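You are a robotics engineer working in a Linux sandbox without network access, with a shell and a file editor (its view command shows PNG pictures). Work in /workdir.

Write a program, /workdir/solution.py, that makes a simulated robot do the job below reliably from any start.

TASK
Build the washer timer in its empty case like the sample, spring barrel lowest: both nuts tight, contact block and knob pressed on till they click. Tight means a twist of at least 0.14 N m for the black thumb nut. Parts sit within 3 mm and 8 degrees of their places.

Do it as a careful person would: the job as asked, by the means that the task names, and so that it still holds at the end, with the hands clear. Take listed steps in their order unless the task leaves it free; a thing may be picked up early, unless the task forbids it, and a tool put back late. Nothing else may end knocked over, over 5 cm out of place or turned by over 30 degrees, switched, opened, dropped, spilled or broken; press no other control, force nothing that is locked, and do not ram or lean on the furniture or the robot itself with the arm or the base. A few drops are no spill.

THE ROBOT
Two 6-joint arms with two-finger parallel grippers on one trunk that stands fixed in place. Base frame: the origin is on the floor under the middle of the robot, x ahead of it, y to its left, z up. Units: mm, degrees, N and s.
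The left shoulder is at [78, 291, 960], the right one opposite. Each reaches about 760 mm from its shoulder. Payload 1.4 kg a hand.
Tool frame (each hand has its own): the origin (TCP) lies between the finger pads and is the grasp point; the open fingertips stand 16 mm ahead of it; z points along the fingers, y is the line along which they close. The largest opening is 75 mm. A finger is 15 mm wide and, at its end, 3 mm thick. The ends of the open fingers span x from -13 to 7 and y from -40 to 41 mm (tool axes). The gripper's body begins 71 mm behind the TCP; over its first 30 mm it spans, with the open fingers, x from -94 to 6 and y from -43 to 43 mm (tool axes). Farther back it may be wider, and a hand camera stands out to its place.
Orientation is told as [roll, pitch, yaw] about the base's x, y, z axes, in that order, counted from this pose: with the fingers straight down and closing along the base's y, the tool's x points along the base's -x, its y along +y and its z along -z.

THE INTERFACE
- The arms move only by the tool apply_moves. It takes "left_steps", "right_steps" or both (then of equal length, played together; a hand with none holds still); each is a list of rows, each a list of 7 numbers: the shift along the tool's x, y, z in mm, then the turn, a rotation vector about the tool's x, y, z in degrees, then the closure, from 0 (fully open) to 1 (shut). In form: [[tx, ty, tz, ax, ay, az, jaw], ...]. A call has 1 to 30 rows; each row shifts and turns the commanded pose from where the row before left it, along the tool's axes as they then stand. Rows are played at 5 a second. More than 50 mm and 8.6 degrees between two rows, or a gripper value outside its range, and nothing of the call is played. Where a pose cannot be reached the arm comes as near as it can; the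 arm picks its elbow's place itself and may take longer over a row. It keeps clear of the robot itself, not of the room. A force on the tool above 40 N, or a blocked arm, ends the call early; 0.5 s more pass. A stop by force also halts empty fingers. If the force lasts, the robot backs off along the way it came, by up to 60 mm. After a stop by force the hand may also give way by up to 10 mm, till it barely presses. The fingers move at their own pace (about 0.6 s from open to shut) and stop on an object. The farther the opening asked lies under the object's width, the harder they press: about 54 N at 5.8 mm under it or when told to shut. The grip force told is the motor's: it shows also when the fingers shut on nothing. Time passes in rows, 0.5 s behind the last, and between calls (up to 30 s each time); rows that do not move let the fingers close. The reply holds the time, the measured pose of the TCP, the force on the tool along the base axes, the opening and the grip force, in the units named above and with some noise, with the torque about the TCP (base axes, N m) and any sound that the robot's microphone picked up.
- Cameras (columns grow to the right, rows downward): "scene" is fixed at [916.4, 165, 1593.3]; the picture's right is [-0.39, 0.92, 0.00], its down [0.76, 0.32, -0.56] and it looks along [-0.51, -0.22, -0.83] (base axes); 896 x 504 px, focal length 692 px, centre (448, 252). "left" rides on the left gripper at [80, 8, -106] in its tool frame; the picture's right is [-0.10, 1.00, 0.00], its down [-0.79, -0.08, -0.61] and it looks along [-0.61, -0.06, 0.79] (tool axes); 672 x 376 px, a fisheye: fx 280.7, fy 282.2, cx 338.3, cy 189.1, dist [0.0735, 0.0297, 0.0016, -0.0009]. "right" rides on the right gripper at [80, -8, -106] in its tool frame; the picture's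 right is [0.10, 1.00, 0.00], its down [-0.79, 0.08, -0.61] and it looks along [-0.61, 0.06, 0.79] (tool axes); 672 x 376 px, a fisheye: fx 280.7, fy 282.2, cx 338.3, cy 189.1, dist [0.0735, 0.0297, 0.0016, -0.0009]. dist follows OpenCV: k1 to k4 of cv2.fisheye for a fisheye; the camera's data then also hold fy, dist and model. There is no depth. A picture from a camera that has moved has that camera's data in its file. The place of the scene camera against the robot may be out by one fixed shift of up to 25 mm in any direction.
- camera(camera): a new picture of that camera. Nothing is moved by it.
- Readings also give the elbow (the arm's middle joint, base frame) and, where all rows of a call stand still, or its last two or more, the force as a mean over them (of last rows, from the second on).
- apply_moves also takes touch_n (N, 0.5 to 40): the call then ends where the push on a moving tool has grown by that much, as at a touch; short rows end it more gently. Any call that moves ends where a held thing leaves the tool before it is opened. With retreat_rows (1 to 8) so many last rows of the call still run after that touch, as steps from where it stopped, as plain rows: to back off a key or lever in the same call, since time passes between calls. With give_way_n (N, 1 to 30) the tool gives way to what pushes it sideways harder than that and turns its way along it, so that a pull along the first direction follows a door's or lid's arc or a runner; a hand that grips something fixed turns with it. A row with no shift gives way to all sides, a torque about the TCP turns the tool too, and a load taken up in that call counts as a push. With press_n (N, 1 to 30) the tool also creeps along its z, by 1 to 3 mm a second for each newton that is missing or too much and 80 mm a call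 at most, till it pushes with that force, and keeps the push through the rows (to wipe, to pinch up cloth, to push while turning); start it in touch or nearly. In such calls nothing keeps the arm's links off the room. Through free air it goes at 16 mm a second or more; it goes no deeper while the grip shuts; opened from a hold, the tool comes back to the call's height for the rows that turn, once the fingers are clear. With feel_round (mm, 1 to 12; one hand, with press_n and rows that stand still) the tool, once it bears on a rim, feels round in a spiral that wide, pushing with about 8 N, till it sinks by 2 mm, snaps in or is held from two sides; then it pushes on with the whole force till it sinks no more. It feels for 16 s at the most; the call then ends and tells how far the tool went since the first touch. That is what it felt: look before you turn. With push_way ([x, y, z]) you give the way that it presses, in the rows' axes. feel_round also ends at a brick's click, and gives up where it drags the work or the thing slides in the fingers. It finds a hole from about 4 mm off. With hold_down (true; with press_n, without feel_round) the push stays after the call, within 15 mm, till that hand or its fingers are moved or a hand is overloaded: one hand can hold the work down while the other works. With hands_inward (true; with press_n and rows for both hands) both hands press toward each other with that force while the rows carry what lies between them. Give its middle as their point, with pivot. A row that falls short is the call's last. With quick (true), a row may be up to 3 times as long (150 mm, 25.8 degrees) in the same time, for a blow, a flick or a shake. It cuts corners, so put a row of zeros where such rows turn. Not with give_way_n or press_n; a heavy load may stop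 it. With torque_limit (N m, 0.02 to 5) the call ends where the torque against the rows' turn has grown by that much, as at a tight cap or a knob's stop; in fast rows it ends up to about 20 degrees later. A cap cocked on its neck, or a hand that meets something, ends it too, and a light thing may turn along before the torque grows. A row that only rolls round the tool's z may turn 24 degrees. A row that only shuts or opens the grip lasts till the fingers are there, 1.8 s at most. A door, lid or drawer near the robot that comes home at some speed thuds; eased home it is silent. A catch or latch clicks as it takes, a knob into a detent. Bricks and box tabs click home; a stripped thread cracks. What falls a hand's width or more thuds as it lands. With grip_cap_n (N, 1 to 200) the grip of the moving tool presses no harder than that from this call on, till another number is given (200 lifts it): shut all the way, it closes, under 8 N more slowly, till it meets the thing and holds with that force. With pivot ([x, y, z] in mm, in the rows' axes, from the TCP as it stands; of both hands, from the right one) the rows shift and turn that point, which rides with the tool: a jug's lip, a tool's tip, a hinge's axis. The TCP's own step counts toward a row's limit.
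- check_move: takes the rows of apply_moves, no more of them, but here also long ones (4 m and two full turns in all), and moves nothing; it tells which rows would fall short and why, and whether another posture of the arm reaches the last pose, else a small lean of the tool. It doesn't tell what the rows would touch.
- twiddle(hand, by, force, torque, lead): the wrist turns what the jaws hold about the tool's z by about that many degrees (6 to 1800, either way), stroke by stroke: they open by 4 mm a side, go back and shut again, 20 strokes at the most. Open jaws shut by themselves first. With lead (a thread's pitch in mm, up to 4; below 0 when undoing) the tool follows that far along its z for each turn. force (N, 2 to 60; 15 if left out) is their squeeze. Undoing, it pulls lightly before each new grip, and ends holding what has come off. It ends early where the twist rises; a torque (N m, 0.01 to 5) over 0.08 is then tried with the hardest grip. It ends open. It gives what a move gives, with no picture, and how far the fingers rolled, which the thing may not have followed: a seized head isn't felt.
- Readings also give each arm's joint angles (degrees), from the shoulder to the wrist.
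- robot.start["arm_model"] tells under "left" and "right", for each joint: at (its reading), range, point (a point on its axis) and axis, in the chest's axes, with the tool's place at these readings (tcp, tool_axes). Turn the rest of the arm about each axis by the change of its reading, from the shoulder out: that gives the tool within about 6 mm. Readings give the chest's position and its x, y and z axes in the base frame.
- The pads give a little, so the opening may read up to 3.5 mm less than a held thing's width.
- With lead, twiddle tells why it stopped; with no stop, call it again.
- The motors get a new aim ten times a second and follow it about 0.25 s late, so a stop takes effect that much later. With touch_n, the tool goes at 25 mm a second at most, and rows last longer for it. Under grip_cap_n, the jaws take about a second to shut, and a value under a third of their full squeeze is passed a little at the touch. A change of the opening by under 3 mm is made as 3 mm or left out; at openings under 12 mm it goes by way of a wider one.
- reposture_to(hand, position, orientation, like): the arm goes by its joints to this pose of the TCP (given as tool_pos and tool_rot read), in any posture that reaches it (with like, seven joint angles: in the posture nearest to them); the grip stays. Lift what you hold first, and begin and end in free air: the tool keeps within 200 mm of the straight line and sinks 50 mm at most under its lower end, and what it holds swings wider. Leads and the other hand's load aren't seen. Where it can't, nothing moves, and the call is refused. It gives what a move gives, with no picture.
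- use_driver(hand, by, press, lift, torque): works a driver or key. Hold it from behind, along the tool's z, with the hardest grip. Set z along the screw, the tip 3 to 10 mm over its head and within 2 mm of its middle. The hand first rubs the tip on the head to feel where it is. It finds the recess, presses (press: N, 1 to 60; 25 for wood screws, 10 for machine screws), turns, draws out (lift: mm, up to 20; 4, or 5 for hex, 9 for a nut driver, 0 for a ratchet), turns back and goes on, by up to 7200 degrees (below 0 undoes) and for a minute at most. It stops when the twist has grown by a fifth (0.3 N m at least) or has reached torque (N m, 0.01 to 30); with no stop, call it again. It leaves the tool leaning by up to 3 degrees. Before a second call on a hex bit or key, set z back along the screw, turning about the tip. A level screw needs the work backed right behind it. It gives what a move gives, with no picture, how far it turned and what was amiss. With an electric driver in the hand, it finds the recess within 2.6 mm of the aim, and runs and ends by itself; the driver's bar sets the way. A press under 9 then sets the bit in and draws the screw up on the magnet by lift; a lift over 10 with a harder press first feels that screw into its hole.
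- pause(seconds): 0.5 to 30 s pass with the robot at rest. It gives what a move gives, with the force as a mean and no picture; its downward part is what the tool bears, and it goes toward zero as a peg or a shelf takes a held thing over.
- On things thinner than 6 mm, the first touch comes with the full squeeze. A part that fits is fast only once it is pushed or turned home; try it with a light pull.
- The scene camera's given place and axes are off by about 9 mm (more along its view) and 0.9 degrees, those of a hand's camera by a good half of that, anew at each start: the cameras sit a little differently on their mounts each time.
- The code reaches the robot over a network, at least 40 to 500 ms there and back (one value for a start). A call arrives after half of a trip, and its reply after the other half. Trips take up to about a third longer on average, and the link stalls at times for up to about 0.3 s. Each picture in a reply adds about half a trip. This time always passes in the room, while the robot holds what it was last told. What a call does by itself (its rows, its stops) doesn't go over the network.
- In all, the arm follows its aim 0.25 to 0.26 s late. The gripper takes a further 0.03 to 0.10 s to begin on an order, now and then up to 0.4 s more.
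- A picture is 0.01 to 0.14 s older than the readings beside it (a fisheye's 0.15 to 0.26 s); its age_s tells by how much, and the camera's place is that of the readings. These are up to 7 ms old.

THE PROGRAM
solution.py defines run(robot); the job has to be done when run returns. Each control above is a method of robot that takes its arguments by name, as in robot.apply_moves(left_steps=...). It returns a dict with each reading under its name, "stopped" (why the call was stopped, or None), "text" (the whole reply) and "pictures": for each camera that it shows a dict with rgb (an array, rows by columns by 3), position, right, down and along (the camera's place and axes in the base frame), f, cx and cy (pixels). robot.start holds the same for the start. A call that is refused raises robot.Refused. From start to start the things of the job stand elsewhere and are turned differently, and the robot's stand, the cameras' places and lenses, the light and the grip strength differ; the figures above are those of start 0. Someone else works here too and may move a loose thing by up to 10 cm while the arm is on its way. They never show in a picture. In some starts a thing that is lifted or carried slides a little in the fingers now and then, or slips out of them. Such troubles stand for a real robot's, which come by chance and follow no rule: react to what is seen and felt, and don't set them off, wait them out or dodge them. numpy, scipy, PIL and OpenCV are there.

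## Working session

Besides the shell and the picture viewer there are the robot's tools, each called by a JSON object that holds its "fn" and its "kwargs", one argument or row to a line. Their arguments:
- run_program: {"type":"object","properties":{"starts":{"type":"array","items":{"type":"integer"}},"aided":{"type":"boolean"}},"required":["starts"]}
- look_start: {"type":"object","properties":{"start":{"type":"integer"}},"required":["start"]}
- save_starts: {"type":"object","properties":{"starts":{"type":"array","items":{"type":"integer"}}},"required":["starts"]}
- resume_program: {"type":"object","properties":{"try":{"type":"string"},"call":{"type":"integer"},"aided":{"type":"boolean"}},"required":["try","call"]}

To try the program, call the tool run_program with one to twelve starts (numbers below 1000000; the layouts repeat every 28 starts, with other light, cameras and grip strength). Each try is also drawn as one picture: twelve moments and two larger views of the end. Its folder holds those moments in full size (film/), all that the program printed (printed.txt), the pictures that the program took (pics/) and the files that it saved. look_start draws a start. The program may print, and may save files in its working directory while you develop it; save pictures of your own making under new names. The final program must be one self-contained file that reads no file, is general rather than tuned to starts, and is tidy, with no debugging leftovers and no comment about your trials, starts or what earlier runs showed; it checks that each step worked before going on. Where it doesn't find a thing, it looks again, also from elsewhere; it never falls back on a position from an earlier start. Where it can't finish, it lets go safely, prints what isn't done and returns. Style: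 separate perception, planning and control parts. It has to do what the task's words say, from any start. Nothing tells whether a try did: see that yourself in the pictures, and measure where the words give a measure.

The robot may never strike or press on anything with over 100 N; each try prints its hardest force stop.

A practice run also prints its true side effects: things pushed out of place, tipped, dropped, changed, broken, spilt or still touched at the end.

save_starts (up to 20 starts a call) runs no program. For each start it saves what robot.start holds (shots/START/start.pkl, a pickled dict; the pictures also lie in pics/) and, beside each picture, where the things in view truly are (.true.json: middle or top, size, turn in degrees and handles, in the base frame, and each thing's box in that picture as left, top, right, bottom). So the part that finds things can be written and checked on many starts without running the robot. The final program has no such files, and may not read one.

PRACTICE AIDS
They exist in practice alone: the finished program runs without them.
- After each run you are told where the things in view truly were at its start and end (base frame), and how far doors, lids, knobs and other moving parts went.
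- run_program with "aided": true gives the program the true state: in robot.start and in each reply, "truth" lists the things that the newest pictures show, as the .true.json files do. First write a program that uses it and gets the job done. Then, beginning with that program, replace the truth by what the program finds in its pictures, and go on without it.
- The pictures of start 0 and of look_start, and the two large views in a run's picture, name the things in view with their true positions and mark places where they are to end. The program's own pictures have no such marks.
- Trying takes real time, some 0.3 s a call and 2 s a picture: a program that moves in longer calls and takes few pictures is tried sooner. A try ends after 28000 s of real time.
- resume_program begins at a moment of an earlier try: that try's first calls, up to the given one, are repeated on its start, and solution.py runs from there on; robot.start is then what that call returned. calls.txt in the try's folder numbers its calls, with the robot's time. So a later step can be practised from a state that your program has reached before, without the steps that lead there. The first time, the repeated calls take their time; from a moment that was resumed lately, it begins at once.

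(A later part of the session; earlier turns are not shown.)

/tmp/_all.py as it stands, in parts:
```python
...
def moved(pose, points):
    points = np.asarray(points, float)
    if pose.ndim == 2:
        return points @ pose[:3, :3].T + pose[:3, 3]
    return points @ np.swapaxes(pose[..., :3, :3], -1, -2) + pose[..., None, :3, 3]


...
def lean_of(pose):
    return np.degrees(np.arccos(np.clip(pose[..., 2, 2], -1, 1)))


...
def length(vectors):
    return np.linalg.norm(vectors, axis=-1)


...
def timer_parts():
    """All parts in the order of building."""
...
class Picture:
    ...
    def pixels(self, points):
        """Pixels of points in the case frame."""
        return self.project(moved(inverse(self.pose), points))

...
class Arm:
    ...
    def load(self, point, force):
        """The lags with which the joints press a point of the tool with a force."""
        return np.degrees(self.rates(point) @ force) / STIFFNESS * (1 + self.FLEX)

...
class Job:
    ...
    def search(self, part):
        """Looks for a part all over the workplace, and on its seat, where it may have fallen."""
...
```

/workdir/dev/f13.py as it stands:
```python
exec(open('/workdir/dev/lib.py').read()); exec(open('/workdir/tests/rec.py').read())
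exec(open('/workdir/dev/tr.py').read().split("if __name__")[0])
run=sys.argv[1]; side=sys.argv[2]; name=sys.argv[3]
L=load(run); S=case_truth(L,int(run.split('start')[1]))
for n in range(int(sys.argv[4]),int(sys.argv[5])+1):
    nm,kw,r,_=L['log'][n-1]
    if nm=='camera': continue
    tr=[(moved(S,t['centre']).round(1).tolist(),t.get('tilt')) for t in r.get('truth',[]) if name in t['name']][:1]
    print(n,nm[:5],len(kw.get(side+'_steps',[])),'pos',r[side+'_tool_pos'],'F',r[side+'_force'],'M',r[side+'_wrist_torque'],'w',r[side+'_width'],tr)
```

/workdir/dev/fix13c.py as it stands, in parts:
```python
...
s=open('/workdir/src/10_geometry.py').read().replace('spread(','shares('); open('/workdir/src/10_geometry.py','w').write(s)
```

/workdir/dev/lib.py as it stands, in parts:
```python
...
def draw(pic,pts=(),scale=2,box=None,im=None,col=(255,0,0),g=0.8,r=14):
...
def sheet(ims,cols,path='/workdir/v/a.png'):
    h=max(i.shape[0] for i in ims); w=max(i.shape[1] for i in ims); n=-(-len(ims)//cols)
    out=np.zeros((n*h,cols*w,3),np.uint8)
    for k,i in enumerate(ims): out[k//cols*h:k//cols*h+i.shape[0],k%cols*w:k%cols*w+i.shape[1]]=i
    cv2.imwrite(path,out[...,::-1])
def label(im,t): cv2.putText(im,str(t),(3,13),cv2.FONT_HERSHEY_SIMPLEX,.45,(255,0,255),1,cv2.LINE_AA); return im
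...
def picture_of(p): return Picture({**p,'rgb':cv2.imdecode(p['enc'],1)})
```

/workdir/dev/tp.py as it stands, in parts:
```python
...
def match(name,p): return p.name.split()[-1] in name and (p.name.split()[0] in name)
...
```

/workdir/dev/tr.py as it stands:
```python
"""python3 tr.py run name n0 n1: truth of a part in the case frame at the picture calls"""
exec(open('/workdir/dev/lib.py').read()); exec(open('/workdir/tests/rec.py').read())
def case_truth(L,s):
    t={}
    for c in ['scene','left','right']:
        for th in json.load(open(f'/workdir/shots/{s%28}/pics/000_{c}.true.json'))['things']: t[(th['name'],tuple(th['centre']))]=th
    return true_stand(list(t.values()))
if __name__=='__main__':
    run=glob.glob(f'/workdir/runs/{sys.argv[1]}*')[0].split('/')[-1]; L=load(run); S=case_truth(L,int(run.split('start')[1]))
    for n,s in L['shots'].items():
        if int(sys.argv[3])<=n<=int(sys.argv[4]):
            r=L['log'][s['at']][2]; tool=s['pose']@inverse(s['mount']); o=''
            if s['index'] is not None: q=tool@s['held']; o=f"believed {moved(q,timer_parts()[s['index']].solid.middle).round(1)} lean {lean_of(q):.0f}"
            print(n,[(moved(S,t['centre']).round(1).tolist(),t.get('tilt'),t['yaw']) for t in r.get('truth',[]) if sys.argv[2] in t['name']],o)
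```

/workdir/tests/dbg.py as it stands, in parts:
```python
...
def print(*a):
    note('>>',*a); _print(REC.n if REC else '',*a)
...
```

View /workdir/v/a.png

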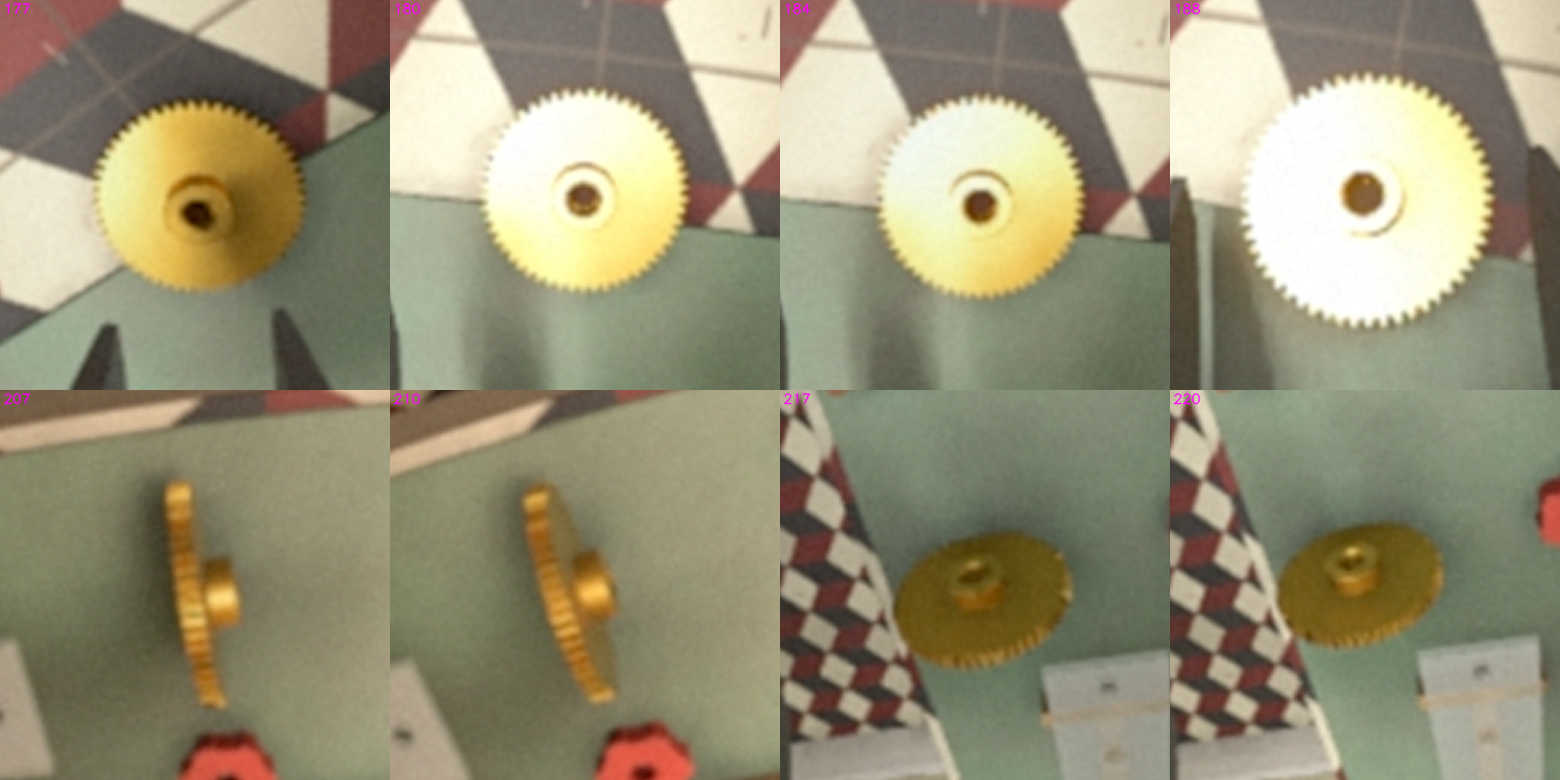

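```bash
cd /workdir; nn(){ awk -F'|' -v a=$2 -v b=$3 '$1>=a && $1<=b' runs/$1/notes.txt | cut -c1-190; }; nn 039_start189 232 275 | grep -v "     cam [0-9]"; echo ...; nn 039_start189 422 476 | grep -v "     cam [0-9]"; cd dev; python3 f13.py 039_start189 right thumb 238 253 | cut -c1-150; python3 tr.py 039_start189 thumb 236 256
```

```text
232|504   deepen 9.9
234|505      cam surprised 0.49/426 s122
235|505    fit 0.02/39 sink 0.2 [-1.2 7.1 3.9] [12.0 -89.2 0.0] lean 0 ray -0.48
235|505    unclear 0.51
235|505    sight 0.02 [1.0 1.0 0.0]
235|505   at grip: ahead -14.4 aside -7.3 deep -5.3 open 32
238|510    fit 0.06/71 sink 0.2 [-0.7 -0.3 0.0] [10.3 -92.7 0.0] lean 0 ray -0.52
238|510    unclear 0.62
238|510    sight 0.01 [-0.0 1.0 0.0]
239|513   deepen 10.2
240|514   deepen 9.1
242|515    fit 0.12/69 sink 0.2 [-2.2 0.4 0.6] [10.4 -93.0 0.0] lean 0 ray -0.48
242|515    unclear 0.56
242|515    sight 0.03 [-0.0 1.0 0.0]
242|515   at grip: ahead -5.2 aside -1.3 deep -6.5 open 32
245|519    fit 0.19/78 sink 0.2 [-0.7 -1.0 0.1] [10.6 -92.8 0.0] lean 0 ray -0.55
245|519    unclear 0.71
245|519    sight 0.06 [-0.0 1.0 0.0]
246|522   deepen 15.5
247|523   deepen 11.5
248|524   !! stopped in row 3 (right hand): the force on the tool passed its limit at 40 N (the readings are from after the stop); the commanded pose is now the measured one
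249|524    fit 0.05/57 sink 0.2 [-0.2 -0.8 -0.3] [10.6 -94.2 0.0] lean 0 ray -0.46
249|524    unclear 0.47
249|524    sight 0.00 [1.0 2.0 0.0]
249|524   at grip: ahead -1.5 aside 4.6 deep 2.4 open 32
251|530   shut 8.4 58.0
251|530 >> the thumb nut is not between the fingers
269|562 survey top p[-106.0 -194.0 10.0]0.43 thumb[72.0 8.0 0.0]0.38 thumb[72.0 8.0 0.0]0.38 knob[34.0 344.0 -3.0]0.50
269|562 == top plate right 3 [-106.1 -193.7 10.0] 10/-90 [0.0 0.0 52.7] 10/-90 12.0
271|574    sight 0.62 [0.0 0.0 0.0]
271|574    fit 0.91/301 sink 0.6 [0.2 -0.6 -0.5] [-105.9 -194.3 9.5] lean 0 ray -0.84
273|577    fit 0.64/350 sink 0.5 [-1.1 -2.1 -0.2] [-105.7 -194.5 9.6] lean 0 ray -0.75
275|579    fit 0.70/351 sink 0.4 [-1.1 -1.2 -0.2] [-105.9 -194.5 9.5] lean 0 ray -0.72
275|579   at grip: ahead 1.9 aside 0.2 deep 0.3 open 72
...
423|884   stroke [-0.7 -0.4 -0.1] 18.4 [5.1 1.0 -0.8] at 9 M [0.11, 0.01, 0.54] 58.0 0.54
426|888   check 0.60/96 height 0.4 lean 1 ray 0.79 0.6 0.6 0.6 0.2 0.2
427|890 checkpoint thumb nut
427|890 == thumb nut right 3 [72.0 8.0 0.0] 10/0 [0.0 60.0 56.7] 10/-10 12.0
429|896    sight 0.00 [1.0 8.0 0.0]
429|896    stance 0.00 lean 0
429|896    sight 0.00 [1.0 -52.0 0.0]
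429|896    fit 0.18/88 sink 0.3 [-2.4 0.3 -0.0] [70.7 16.3 -0.0] lean 0 ray -0.84
429|896    fit 0.18/92 sink 0.3 [-1.2 0.8 -0.0] [70.8 8.8 -0.0] lean 0 ray -0.84
429|896 >> the thumb nut is not where it was seen
438|912      cam rejected 0.41/44 s0 [0.0 0.0 0.0]
444|923 survey thumb[3.0 -40.0 57.0]0.20 knob[35.0 341.0 -3.0]0.40
444|923 == thumb nut right 3 [3.0 -40.0 56.7] 10/80 [0.0 60.0 56.7] 10/-10 12.0
447|961    sight 0.26 [-3.0 -20.0 0.0]
447|961    sight 0.31 [-3.0 -22.0 0.0]
447|961    fit 0.47/67 sink 0.3 [0.0 -0.5 0.0] [0.0 -60.5 56.7] lean 0 ray -0.88
447|961    fit 0.23/68 sink 0.3 [-3.2 -5.2 -0.0] [-0.2 -45.2 56.7] lean 0 ray -0.83
447|961 >> the thumb nut lies elsewhere
450|969    sight 0.44 [-2.0 1.0 0.0]
450|969    fit 0.70/65 sink 0.3 [1.6 -0.5 0.0] [-0.3 -60.0 56.7] lean 0 ray -0.89
450|969 == thumb nut right 4 [-0.3 -60.0 56.7] 10/-20 [0.0 60.0 56.7] 10/-10 12.0
454|976    sight 0.43 [-1.0 1.0 0.0]
454|976    fit 0.71/68 sink 0.3 [1.0 -0.8 0.0] [-0.3 -59.8 56.7] lean 0 ray -0.89
458|981    fit 0.77/52 sink 0.3 [-0.3 -0.2 0.0] [-0.3 -59.9 56.5] lean 0 ray -0.76
460|984    fit 0.72/49 sink 0.2 [0.1 -0.2 0.0] [-0.3 -59.8 56.6] lean 0 ray -0.73
460|984   at grip: ahead 0.7 aside 0.4 deep -1.0 open 32
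462|988   shut 18.4 53.5
463|990   short [0.1 -3.1 -2.6 5.8 0.2 -0.0]
465|992   short [0.1 -3.2 -2.4 5.6 0.1 -0.0]
467|995   short [0.1 -3.3 -2.4 5.6 0.1 -0.1]
467|995 >> the right arm did not get where it was sent
469|998   short [0.1 -2.5 -2.1 4.5 0.3 0.2]
471|1000   short [0.1 -2.6 -2.0 4.4 0.3 0.2]
473|1003   short [-0.1 -2.6 -1.8 4.2 0.0 -0.1]
473|1003 >> the right arm did not get where it was sent
475|1006   short [0.2 -2.5 -2.0 4.5 0.1 0.1]
239 apply 7 pos [355.6, -474.1, 763.5] F [-0.9, -2.9, 8.9] M [0.34, 0.03, 0.06] w 32.1 [([9.9, -93.7, 6.0], 0)]
240 apply 3 pos [355.9, -475.3, 762.1] F [-1.9, -2.1, 11.0] M [0.37, 0.07, 0.09] w 32.1 [([9.9, -93.7, 6.0], 0)]
241 apply 3 pos [355.9, -477.2, 759.7] F [-2.4, -2.3, 14.0] M [0.44, 0.03, 0.11] w 32.3 [([9.9, -93.7, 6.0], 0)]
243 apply 5 pos [357.2, -475.4, 781.0] F [-0.5, 0.2, -1.7] M [-0.06, 0.04, 0.0] w 32.1 [([9.9, -93.7, 6.0], 0)]
244 apply 4 pos [358.5, -478.0, 771.1] F [-1.8, 0.0, 2.4] M [0.07, 0.05, 0.0] w 32.1 [([9.9, -93.7, 6.0], 0)]
246 apply 7 pos [360.7, -477.0, 768.0] F [-0.9, -2.0, 10.0] M [0.41, 0.12, 0.03] w 32.1 [([9.9, -93.7, 6.0], 0)]
247 apply 3 pos [360.6, -479.3, 763.8] F [-1.4, -2.8, 12.1] M [0.5, 0.17, 0.11] w 32.1 [([9.9, -93.7, 6.0], 0)]
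248 apply 3 pos [349.9, -474.4, 752.0] F [-0.4, 0.9, 4.9] M [0.02, 0.05, -0.03] w 32.1 [([-1.1, -90.7, 10.0], 90)]
250 apply 1 pos [341.6, -472.7, 752.1] F [-1.6, 0.7, 2.7] M [-0.05, 0.0, -0.03] w 8.7 [([-5.1, -106.7, 10.0], 89)]
251 apply 1 pos [341.5, -472.6, 752.1] F [-2.8, 0.3, 2.7] M [-0.04, -0.21, 0.1] w 8.4 [([-5.1, -105.7, 10.0], 89)]
252 apply 1 pos [344.9, -474.3, 752.4] F [-0.9, -0.2, 0.3] M [-0.04, 0.07, -0.01] w 29.3 [([-5.1, -105.7, 10.0], 90)]
253 repos 0 pos [344.5, -474.7, 752.5] F [0.8, 0.1, -1.1] M [0.0, 0.04, 0.01] w 29.3 [([-5.1, -105.7, 10.0], 90)]
238 [([9.9, -93.7, 6.0], 0, 62.0), ([72.9, 8.3, 6.0], 0, 113.0)] 
242 [([9.9, -93.7, 6.0], 0, 62.0), ([72.9, 8.3, 6.0], 0, 113.0)] 
245 [([9.9, -93.7, 6.0], 0, 62.0), ([72.9, 8.3, 6.0], 0, 113.0)] 
249 [([-1.1, -90.7, 10.0], 90, 79.0), ([72.9, 8.3, 6.0], 0, 113.0)] 
```

```bash
cd /workdir; nn(){ awk -F'|' -v a=$2 -v b=$3 '$1>=a && $1<=b' runs/$1/notes.txt | cut -c1-190; }; nn 039_start189 214 235; cd dev; python3 f13.py 039_start189 right thumb 226 238 | cut -c1-150; for r in ../runs/0*_start{21,49,77,105,133,161}; do echo $r; grep "== thumb" $r/notes.txt | head -3; done 2>/dev/null; python3 show.py 039_start189 228 230 235 238 242 245 --part 8 --half 110 --scale 2 --cols 3
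```

```text
215|460      cam 0.87/1026 s0 [0.1 -0.1 -0.1]
215|460 survey top p[-106.0 -195.0 10.0]0.52 thumb[10.0 -93.0 0.0]0.50 thumb[72.0 8.0 0.0]0.38 knob[35.0 342.0 -3.0]0.47
215|460 == thumb nut right 12 [10.0 -93.0 0.0] 30/-100 [20.0 260.0 0.0] 30/30 12.0
217|479      cam 0.64/586 s1 [-0.4 0.3 0.4]
219|484      cam 0.68/790 s1 [0.2 -0.0 -0.4]
219|484    sight 0.45 [0.0 0.0 0.0]
219|484    stance 0.42 lean 0
219|484    fit 0.73/90 sink 0.3 [0.5 -0.5 0.0] [10.5 -93.5 0.0] lean 0 ray -0.92
221|488      cam 0.64/587 s2 [0.3 -0.2 1.2]
223|491      cam 0.54/472 s5 [-0.4 0.1 -0.7]
223|491    fit 0.16/71 sink 0.2 [-0.6 0.1 1.1] [10.4 -92.7 0.0] lean 0 ray -0.52
223|491    unclear 0.62
223|491    sight 0.04 [-0.0 1.0 0.0]
224|493   deepen 4.7
225|495   deepen 2.6
227|496      cam 0.49/405 s4 [-0.1 0.1 -0.5]
227|496    fit 0.03/48 sink 0.2 [1.0 2.3 0.6] [13.0 -89.3 -0.0] lean 0 ray -0.44
227|496    unclear 0.48
227|496    sight 0.04 [-0.0 0.0 0.0]
227|496   at grip: ahead -10.4 aside -0.7 deep -0.3 open 32
230|500      cam 0.57/481 s8 [-0.5 0.4 0.3]
230|500    fit 0.16/72 sink 0.2 [-0.3 -0.1 0.3] [10.6 -92.2 0.0] lean 0 ray -0.53
230|500    unclear 0.67
230|500    sight 0.05 [-0.0 1.0 0.0]
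231|502   deepen 14.2
232|504   deepen 9.9
234|505      cam surprised 0.49/426 s122
235|505      cam 0.46/404 s6 [0.5 0.0 -0.3]
235|505    fit 0.02/39 sink 0.2 [-1.2 7.1 3.9] [12.0 -89.2 0.0] lean 0 ray -0.48
235|505    unclear 0.51
235|505    sight 0.02 [1.0 1.0 0.0]
235|505   at grip: ahead -14.4 aside -7.3 deep -5.3 open 32
226 apply 3 pos [353.8, -484.1, 754.1] F [-0.3, -0.9, 6.3] M [0.23, 0.05, 0.07] w 32.1 [([9.9, -93.7, 6.0], 0)]
228 apply 5 pos [357.5, -485.3, 774.1] F [0.1, 0.3, -1.9] M [-0.02, 0.01, 0.01] w 32.1 [([9.9, -93.7, 6.0], 0)]
229 apply 4 pos [356.9, -476.9, 769.2] F [-0.2, -2.5, 6.2] M [0.27, 0.04, 0.08] w 32.1 [([9.9, -93.7, 6.0], 0)]
231 apply 7 pos [359.3, -479.0, 767.0] F [-1.0, -2.5, 11.0] M [0.46, 0.05, 0.1] w 32.1 [([9.9, -93.7, 6.0], 0)]
232 apply 3 pos [359.1, -482.4, 762.4] F [-1.6, -3.5, 10.1] M [0.47, -0.02, 0.12] w 32.1 [([9.9, -93.7, 6.0], 0)]
233 apply 3 pos [359.5, -483.5, 761.2] F [-1.1, -2.4, 5.4] M [0.29, -0.16, 0.04] w 32.1 [([9.9, -93.7, 6.0], 0)]
236 apply 6 pos [361.6, -486.9, 778.1] F [-0.6, -0.3, -1.3] M [-0.05, -0.01, 0.04] w 32.1 [([9.9, -93.7, 6.0], 0)]
237 apply 5 pos [355.1, -472.5, 766.6] F [-3.2, -1.2, 0.5] M [0.04, -0.03, 0.08] w 32.1 [([9.9, -93.7, 6.0], 0)]
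../runs/021_start21
../runs/025_start49
228|496 == thumb nut right 8 [10.0 -93.0 0.0] 15/-90 [0.0 -60.0 56.7] 15/-30 12.0
263|558 == thumb nut right 10 [10.2 -93.5 0.0] 20/-80 [0.0 -60.0 56.7] 20/30 12.0
301|623 == thumb nut right 12 [10.1 -93.6 0.0] 15/-90 [0.0 -60.0 56.7] 15/-90 12.0
../runs/027_start77
240|533 == thumb nut right 3 [72.0 8.0 0.0] 10/0 [0.0 -60.0 56.7] 10/-30 12.0
347|786 == thumb nut right 8 [10.0 -94.0 0.0] 20/-80 [0.0 60.0 56.7] 20/-10 12.0
../runs/029_start105
../runs/033_start133
240|528 == thumb nut right 8 [10.0 -93.0 0.0] 15/-90 [0.0 -60.0 56.7] 15/-20 12.0
278|599 == thumb nut right 5 [72.0 9.0 0.0] 10/-10 [0.0 -60.0 56.7] 10/-20 12.0
370|751 == thumb nut right 6 [70.7 9.5 0.0] 5/10 [0.0 -60.0 56.7] 5/80 12.0
../runs/0*_start161Traceback (most recent call last):
  File "/workdir/dev/show.py", line 10, in <module>
    s=L['shots'][n]; name,kw,r,ps=L['log'][s['at']]
      ~~~~~~~~~~^^^
KeyError: 228
```

View /workdir/v/a.png

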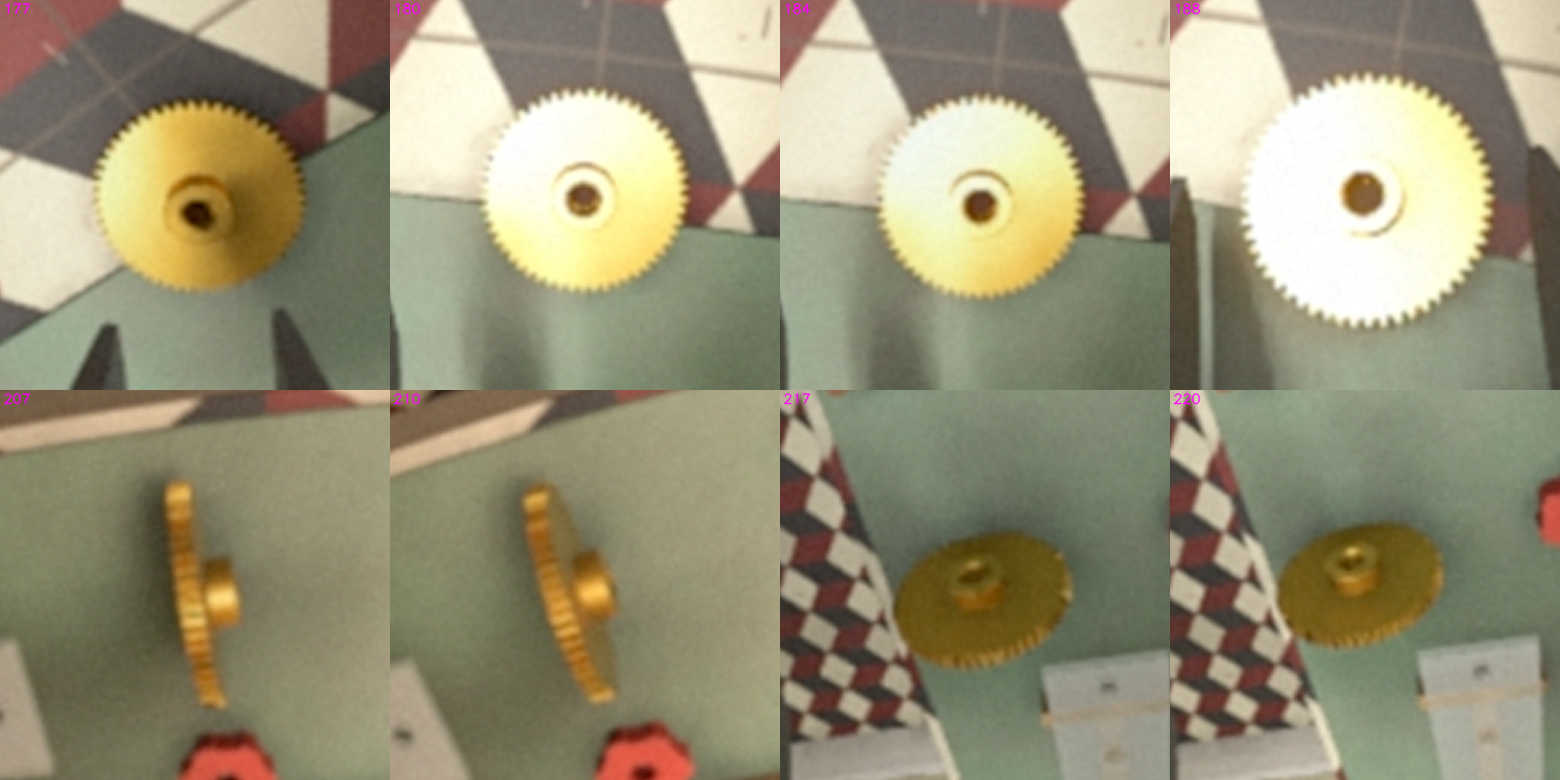

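```bash
cd /workdir/dev; cat > g5.py <<'E'
import re,glob
for run in sorted(glob.glob('/workdir/runs/0[23]*_start*')):
    if int(run.split('/')[-1][:3])<26: continue
    seq=[];head=''
    def flush(t):
        global seq
        if len(seq)>1 and max(max(abs(a),abs(b)) for a,b,c in seq)>5.5 or len(seq)>2: print(run.split('/')[-1],head[3:60],seq,t[:40])
        seq=[]
    for line in open(run+'/notes.txt'):
        t=line.split(' ',1)[1].strip()
        if t.startswith('=='): head=t
        g=re.match(r'at grip: ahead (\S+) aside (\S+) deep (\S+)',t)
        if g: seq.append(tuple(float(x) for x in g.groups()))
        elif t.startswith(('shut','>>','pulled')) and seq: flush(t)
E
python3 g5.py | cut -c1-230
```

```text
026_start58 brass gear left 3 [-80.0 210.0 0.0] 10/-50 [0.0 22.0 31.8 [(6.0, 0.2, -0.6), (1.7, -0.6, -0.8)] shut 13.0 54.3
026_start59 contact block left 10 [-149.4 234.8 6.0] -30/-60 [-140.0  [(-4.9, 0.9, -3.8), (3.4, -1.6, -4.7), (3.9, 0.7, -6.0), (-4.5, 0.8, -2.6)] >> the fingers do not get round the cont
026_start60 top plate left 9 [-107.1 -193.7 10.0] 40/-75 [-140.0 -50. [(2.4, -1.0, 6.9), (-5.2, -0.1, 3.1), (5.3, 5.4, -1.9), (-2.7, -1.9, 0.8)] shut 39.3 48.9
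026_start62 knob left 4 [-60.0 286.0 0.0] 25/-80 [0.0 22.0 58.8] 25/- [(6.5, 1.9, 0.7), (-1.0, -1.5, 0.6)] shut 30.6 49.2
026_start63 blue gear left 11 [-47.0 397.0 -3.0] -25/-50 [15.3 -3.0 2 [(-4.4, -0.8, -2.0), (9.5, 1.1, -1.7), (-8.9, -0.2, -1.8), (6.7, 0.0, -1.4)] >> the fingers do not get round the blue
026_start63 blue gear left 17 [-49.0 402.0 -3.0] -30/-40 [15.3 -3.0 2 [(-5.2, 0.3, -2.9), (5.7, -1.1, -3.5), (-3.8, 0.6, -2.9), (3.7, -1.0, -3.3)] >> the fingers do not get round the blue
026_start63 blue gear left 20 [-51.1 401.9 -2.6] -35/-50 [-50.0 240.0 [(-2.9, 0.3, -3.7), (2.0, -0.1, -3.6), (-1.4, -0.1, -3.7), (3.1, 0.2, -3.8)] >> the fingers do not get round the blue
026_start63 blue gear left 22 [-53.2 402.5 -3.0] -35/-40 [-50.0 240.0 [(1.5, 1.1, -3.9), (0.7, -0.8, -3.5), (1.2, 1.1, -3.3), (-4.8, -1.1, 0.3)] >> the fingers do not get round the blue
026_start64 knob right 3 [-75.0 -17.0 0.0] 10/10 [0.0 22.0 58.8] 10/- [(3.2, -1.6, -0.0), (3.1, -0.1, 0.1), (-2.0, -0.1, -0.5)] shut 30.5 55.3
027_start68 brass gear right 7 [78.0 37.0 -3.0] 30/-10 [10.0 230.0 0. [(1.5, -4.6, -4.5), (-8.6, 4.2, -4.3), (-8.9, 1.5, -4.6), (-3.9, 1.2, -4.7)] >> the fingers do not get round the bras
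027_start68 contact block right 10 [-147.1 134.4 6.0] -30/-60 [-140.0 [(-1.1, -1.4, -6.5), (2.5, 1.5, -6.0), (-1.1, -0.3, -4.3)] shut 27.2 55.4
027_start89 top plate right 18 [-107.1 -193.7 10.0] 48/-75 [-10.0 130 [(5.4, 0.7, -3.0), (8.9, 0.1, -3.0)] >> the top plate has shiftedTraceback (most recent call last):
  File "/workdir/dev/g5.py", line 9, in <module>
    for line in open(run+'/notes.txt'):
                ~~~~^^^^^^^^^^^^^^^^^^
FileNotFoundError: [Errno 2] No such file or directory: '/workdir/runs/028_start14/notes.txt'
```

```bash
cd /workdir/dev; cat > g6.py <<'E'
"""all stance checks of round parts with the true tilt"""
import re,glob,pickle
import numpy as np
out=[]
for run in sorted(glob.glob('/workdir/runs/03*_start*')):
    try: L=pickle.load(open(run+'/log.pkl','rb'))
    except Exception: continue
    name=None;last=None
    for line in open(run+'/notes.txt'):
        m=re.match(r'(\d+)\|\d+ (.*)',line)
        if not m: continue
        n,t=int(m[1]),m[2].strip()
        if t.startswith('=='): name=' '.join(t.split()[1:3]) if 'knob' not in t else 'knob'
        if t.startswith('sight'): last=float(t.split()[1])
        g=re.match(r'stance (\S+) lean (\S+)',t)
        if g and n in L['shots'] and name!='contact block':
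            r=L['log'][L['shots'][n]['at']][2]; tr=[x.get('tilt') for x in r.get('truth',[]) if name in x['name']]
            out.append((run.split('/')[-1],n,name,last,float(g[1]),float(g[2]),tr))
pickle.dump(out,open('/tmp/g6.pkl','wb'))
print(len(out))
for o in out:
    if o[5]>0 and o[6] and max(o[6])<45 and o[4]>0.15: print(*o)
E
python3 g6.py
```

```text
560
032_start17 164 knob 0.43 0.23 180.0 [0]
032_start8 217 white gear 0.04 0.3 180.0 [0]
032_start8 229 white gear 0.6 0.83 180.0 [0]
033_start117 59 white gear 0.08 0.16 180.0 [0]
033_start129 483 knob 0.46 0.25 180.0 [0]
033_start135 478 knob 0.59 0.52 180.0 [0]
033_start138 269 thumb nut 0.55 0.65 180.0 [0, 0]
033_start138 301 thumb nut 0.58 0.63 180.0 [0, 0]
033_start138 383 thumb nut 0.43 0.56 180.0 [0, 0]
033_start138 386 thumb nut 0.55 0.51 180.0 [0, 0]
033_start138 418 thumb nut 0.47 0.42 180.0 [0, 0]
033_start138 452 thumb nut 0.52 0.48 180.0 [0, 0]
033_start138 484 thumb nut 0.57 0.51 180.0 [0, 0]
033_start138 516 thumb nut 0.44 0.4 180.0 [0, 0]
033_start138 548 thumb nut 0.5 0.48 180.0 [0, 0]
033_start138 582 thumb nut 0.57 0.53 180.0 [0, 0]
033_start138 614 thumb nut 0.49 0.44 180.0 [0, 0]
033_start138 646 thumb nut 0.5 0.45 180.0 [0, 0]
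033_start138 678 thumb nut 0.45 0.41 180.0 [0, 0]
033_start138 712 thumb nut 0.55 0.51 180.0 [0, 0]
034_start166 429 thumb nut 0.62 0.62 180.0 [0, 0]
039_start173 695 knob 0.43 0.28 180.0 [0]
039_start176 91 yellow gear 0.05 0.71 139.0 [36]
039_start176 94 yellow gear 0.48 0.59 139.0 [36]
039_start176 98 yellow gear 0.49 0.52 139.0 [36]
039_start176 130 yellow gear 0.1 0.36 139.0 [31]
039_start176 133 yellow gear 0.37 0.46 139.0 [31]
039_start176 137 yellow gear 0.31 0.43 139.0 [31]
039_start186 177 brass gear 0.32 0.46 180.0 [6]
039_start186 180 brass gear 0.62 0.62 180.0 [6]
039_start186 184 brass gear 0.63 0.65 180.0 [6]
039_start188 661 knob 0.59 0.42 180.0 [0]
039_start190 602 knob 0.65 0.51 180.0 [0]
```

```bash
cd /workdir/dev; sed -i 's/^for run in sorted(glob.glob(\(.*\))):/for run in sorted(glob.glob(\1)):\n    if not __import__("os").path.exists(run+"\/notes.txt"): continue/' g5.py; python3 g5.py | cut -c1-230 | tail -n +13; cat > g7.py <<'E'
"""collect pictures of sight_again calls with true tilts"""
exec(open('/workdir/dev/lib.py').read()); exec(open('/workdir/tests/rec.py').read())
exec(open('/workdir/dev/tr.py').read().split("if __name__")[0])
import re
out=[]; names=[p.name for p in timer_parts()]; rnd=np.random.default_rng(0)
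for run in sorted(glob.glob('/workdir/runs/03*_start*')+glob.glob('/workdir/runs/029*_start*')):
    if run.split('/')[-1][:3] in ('035','036','037','038'): continue
    try: L=pickle.load(open(run+'/log.pkl','rb'))
    except Exception: continue
    S=case_truth(L,int(run.split('start')[1])); name=None; seen=set()
    for line in open(run+'/notes.txt'):
        m=re.match(r'(\d+)\|\d+ (.*)',line)
        if not m: continue
        n,t=int(m[1]),m[2].strip()
        if t.startswith('=='): name=' '.join(t.split()[1:3]) if 'knob' not in t else 'knob'; at=np.array(re.search(r'\[(.*?)\]',t)[1].split(),float)
        if t.startswith('sight') and n in L['shots'] and n not in seen and name not in (None,'contact block','top plate'):
            seen.add(n); s=L['shots'][n]; r=L['log'][s['at']][2]
            tr=[x for x in r.get('truth',[]) if name in x['name']]
            if not tr: continue
            x=min(tr,key=lambda x:length(moved(S,x['centre'])[:2]-at[:2])); c=moved(S,x['centre'])
            ks=[k for k,nm in enumerate(names) if nm==name and s['parts'][k] is not None]
            if not ks or c[2]>30: continue
            k=min(ks,key=lambda k:length(s['parts'][k][:2,3]-c[:2]))
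            if length(s['parts'][k][:2,3]-c[:2])>20: continue
            odd=(x.get('tilt') or 0)>3 or lean_of(s['parts'][k])>45
            if odd or rnd.random()<0.25:
                out.append(dict(run=run.split('/')[-1],n=n,k=k,tilt=x.get('tilt'),centre=c,shot=s,pic=list(L['log'][s['at']][3].values())[0]))
pickle.dump(out,open('/tmp/g7.pkl','wb')); print(len(out))
import collections; print(collections.Counter((names[o['k']],int(round(o['tilt']/30)*30)) for o in out))
E
python3 g7.py; cat > g8.py <<'E'
exec(open('/workdir/dev/lib.py').read())
D=pickle.load(open('/tmp/g7.pkl','rb')); ims=[]; seen=collections.Counter() if 'collections' in dir() else __import__('collections').Counter()
for o in D:
    if o['tilt']>25:
        key=(o['run'],o['k'],round(o['tilt']/30)); seen[key]+=1
        if seen[key]>2: continue
        pic=picture_of({**o['pic'],'enc':o['pic']['rgb']}); pic.pose=o['shot']['pose']; c=pic.pixels(o['centre'])
        ims.append(label(draw(pic,(),2,(*(c-45),*(c+45))),f"{o['run'][:3]}/{o['run'][9:]}/{o['n']} {o['tilt']}"))
sheet(ims[:48],8)
E
python3 g8.py
```

```text
029_start103 blue gear right 4 [18.0 112.0 0.0] 25/40 [15.3 -3.0 26.9] [(6.6, 1.5, 0.7), (-1.5, -0.6, 0.6)] shut 9.6 49.8
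029_start96 contact block right 10 [-147.2 138.7 6.0] -30/-60 [-140.0 [(-0.6, 0.1, -4.8), (-0.5, -1.4, -6.7), (-2.7, -1.5, -5.2), (3.1, 1.8, -4.7)] shut 27.4 55.5
030_start1 spring barrel left -30 [18.0 165.0 0.0] 48/-75 [-82.8 234 [(-5.6, -0.6, -1.3), (0.2, 0.1, -1.1)] shut 0.0 41.3
030_start1 yellow gear right -29 [-84.0 70.0 0.0] 48/0 [-140.0 77.1  [(-9.9, 0.9, 0.0), (-3.2, 1.4, -0.2), (3.0, -1.7, -0.4), (-4.1, 0.3, -0.3)] >> the fingers do not get round the yell
030_start1 brass gear right -29 [-7.0 369.0 -3.0] 46/30 [-140.0 104. [(-10.0, 0.7, -1.3), (-5.2, -0.0, -1.4), (-0.4, -1.4, -1.4)] shut 13.0 54.3
030_start17 brass gear right -29 [21.0 157.0 0.0] 46/45 [-137.5 -34.3 [(-11.8, 0.1, -1.6), (-5.9, -0.1, -1.8), (-2.6, 0.9, -1.9)] shut 13.7 56.1
030_start8 spring barrel right -29 [-111.0 348.0 -3.0] 48/75 [-144.2 [(-7.5, 2.6, -1.6), (1.0, -1.0, -1.6)] shut 12.8 52.1
030_start8 brass gear left -29 [-6.0 121.0 0.0] 46/-30 [-12.5 125.7  [(-6.2, 3.0, -1.4), (-2.0, 0.8, -1.7)] shut 13.0 55.0
031_start1 yellow gear right -29 [-84.0 70.0 0.0] 48/0 [-140.0 77.1  [(-8.7, -0.7, 0.0), (-1.8, 2.2, -0.2)] shut 9.1 54.1
031_start1 brass gear left -28 [-7.0 369.0 -3.0] -40/0 [-140.0 -24.9 [(-1.6, 2.5, -7.0), (1.3, -2.1, -7.8), (-0.9, -0.4, -5.9), (0.1, -0.4, -8.7)] >> the fingers do not get round the bras
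031_start17 brass gear left -29 [21.0 157.0 0.0] 46/-30 [-37.5 184.3  [(-4.1, 0.6, -1.3), (-3.5, -0.3, -1.6), (0.9, 1.2, -1.4)] shut 12.9 59.2
031_start4 spring barrel left -28 [-49.0 235.0 0.0] -35/-105 [14.2 2 [(0.8, 2.3, -4.5), (-1.4, -1.1, -4.0), (-0.5, -0.7, -3.9)] shut 36.7 50.9
031_start4 brass gear left -29 [19.0 143.0 0.0] 46/-30 [-15.7 132.5  [(-6.0, 4.0, -1.8), (2.1, -2.3, -1.8)] shut 12.9 50.9
031_start8 spring barrel left -28 [-109.0 346.0 -3.0] -35/15 [-85.8  [(-1.3, 0.5, -4.6), (0.5, -0.4, -4.3), (1.2, -1.8, -4.8)] shut 36.1 53.5
031_start8 brass gear left -29 [-6.0 121.0 0.0] 46/-60 [-82.5 225.7  [(-5.9, -1.8, -1.4), (1.1, -0.5, -1.4)] shut 13.9 57.0
032_start8 brass gear right -29 [-6.0 121.0 0.0] 46/0 [-140.0 34.9 2 [(-10.2, -7.0, -1.6), (-7.2, -3.5, -2.1), (-2.0, 2.7, -1.7)] shut 13.4 54.6
033_start117 top plate right 18 [-107.1 -193.7 10.0] 48/-75 [-10.0 130 [(5.6, -0.2, 1.1), (0.8, 4.0, 3.6)] shut 38.8 51.7
033_start126 thumb nut left 32 [71.0 -73.0 0.0] 50/-95 [-140.0 20.0 0. [(5.1, 0.1, 2.7), (-6.1, -1.2, -0.2), (-3.8, -1.0, 1.2), (1.4, -0.4, -0.7)] shut 18.4 50.0
033_start126 thumb nut left 3 [-141.2 20.8 0.0] 15/-65 [0.0 60.0 56.7] [(5.2, -0.9, 2.4), (4.7, -0.2, 2.0), (-0.8, 0.8, 2.2)] shut 18.7 58.1
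033_start138 thumb nut right 10 [-144.0 308.0 -3.0] -30/30 [0.0 -60.0  [(2.1, -0.1, -4.3), (-1.5, -0.3, -4.5), (-0.8, -0.8, -4.2), (0.0, 0.4, -4.0)] >> the fingers do not get round the thum
033_start138 thumb nut right 50 [-149.2 310.9 9.0] -35/-1 [-0.0 254.1  [(1.6, 0.5, -7.2), (4.4, 3.7, -6.9), (-0.1, 0.8, -7.0), (2.9, 2.5, -7.1)] >> the fingers do not get round the thum
033_start138 thumb nut right 51 [-149.7 310.5 9.0] -35/29 [-0.0 254.1  [(0.2, -0.1, -8.0), (-0.1, -0.2, -8.2), (0.2, 0.2, -8.1), (1.2, 0.7, -8.5)] >> the fingers do not get round the thum
033_start138 thumb nut right 52 [-149.8 311.0 9.0] -35/-31 [-0.0 254.1 [(-1.9, -2.5, -6.5), (1.3, 1.5, -6.6), (-1.2, -2.5, -6.8), (0.4, 1.3, -6.8)] >> the fingers do not get round the thum
033_start138 thumb nut right 53 [-150.1 310.0 9.0] -35/-1 [-0.0 254.1  [(-0.5, 0.0, -7.3), (-1.3, 0.6, -7.1), (0.5, -1.7, -7.3), (0.2, 0.1, -7.8)] >> the fingers do not get round the thum
033_start138 thumb nut right 54 [-149.7 310.7 9.0] -35/29 [-0.0 254.1  [(0.6, 0.1, -7.8), (2.0, 0.4, -8.2), (0.8, 0.5, -7.7), (-0.6, -0.1, -7.8)] >> the fingers do not get round the thum
033_start138 thumb nut right 54 [-150.0 311.0 9.0] -35/-31 [-0.0 254.1 [(-1.2, -0.2, -6.3), (1.1, 0.4, -6.6), (-0.3, -0.6, -6.6), (0.4, 0.4, -6.4)] >> the fingers do not get round the thum
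033_start138 thumb nut right 56 [-150.0 309.7 9.0] -35/-1 [-0.0 254.1  [(-0.9, -1.6, -7.4), (-1.2, -0.0, -8.4), (-0.1, -0.6, -7.4), (-0.5, 1.4, -7.6)] >> the fingers do not get round the thum
033_start138 thumb nut right 56 [-149.4 310.8 9.0] -35/29 [-0.0 254.1  [(-1.0, -0.3, -7.5), (0.9, 0.7, -7.6), (0.9, 0.3, -7.8), (0.9, 0.2, -7.9)] >> the fingers do not get round the thum
033_start138 thumb nut right 57 [-149.9 310.9 9.0] -35/-31 [-0.0 254.1 [(-0.8, 0.7, -6.1), (-0.8, -2.3, -6.5), (0.6, 0.6, -6.9), (0.5, -1.1, -6.7)] >> the fingers do not get round the thum
033_start138 thumb nut right 58 [-149.9 310.1 9.0] -35/29 [-0.0 254.1  [(-1.2, -0.9, -7.9), (0.7, 1.1, -7.9), (-0.2, -0.3, -7.6), (1.4, 0.4, -8.1)] >> the fingers do not get round the thum
033_start138 thumb nut right 59 [-149.9 311.0 9.0] -35/-31 [-0.0 254.1 [(-0.3, -0.2, -6.4), (-0.7, -1.8, -6.7), (0.1, 0.4, -6.9), (0.3, -0.8, -6.6)] >> the fingers do not get round the thum
034_start152 brass gear right 7 [79.0 37.0 -3.0] 30/-10 [10.0 230.0 0. [(6.1, 2.7, -0.6), (-4.7, -0.6, -1.4), (7.7, 0.1, -2.7), (-3.2, -1.1, -1.9)] >> the fingers do not get round the bras
039_start189 thumb nut right 12 [10.0 -93.0 0.0] 30/-100 [20.0 260.0 0 [(-10.4, -0.7, -0.3), (-14.4, -7.3, -5.3), (-5.2, -1.3, -6.5), (-1.5, 4.6, 2.4)] shut 8.4 58.0
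039_start190 top plate right 8 [-107.1 -194.7 10.0] 25/-75 [-10.0 170. [(1.9, 3.3, 7.1), (2.4, 2.5, 6.6), (2.1, 1.2, 6.4), (-1.8, -1.7, 7.1)] >> the fingers do not get round the top 
039_start190 thumb nut left 3 [-127.0 282.0 0.0] 10/-110 [0.0 60.0 56. [(1.3, 0.9, 1.9), (3.9, 2.6, 2.3), (-0.6, 0.9, 1.3), (1.9, 2.0, 2.2)] shut 18.6 49.0
245
Counter({('thumb nut', 0): 42, ('brass gear', 90): 30, ('yellow gear', 0): 22, ('white gear', 0): 19, ('blue gear', 0): 19, ('brass gear', 0): 19, ('switch cam', 0): 17, ('brass gear', 180): 14, ('spring barrel', 0): 13, ('knob', 0): 12, ('yellow gear', 30): 10, ('thumb nut', 30): 6, ('white gear', 120): 5, ('yellow gear', 150): 5, ('thumb nut', 90): 4, ('switch cam', 90): 3, ('thumb nut', 180): 2, ('switch cam', 180): 2, ('white gear', 180): 1})
```

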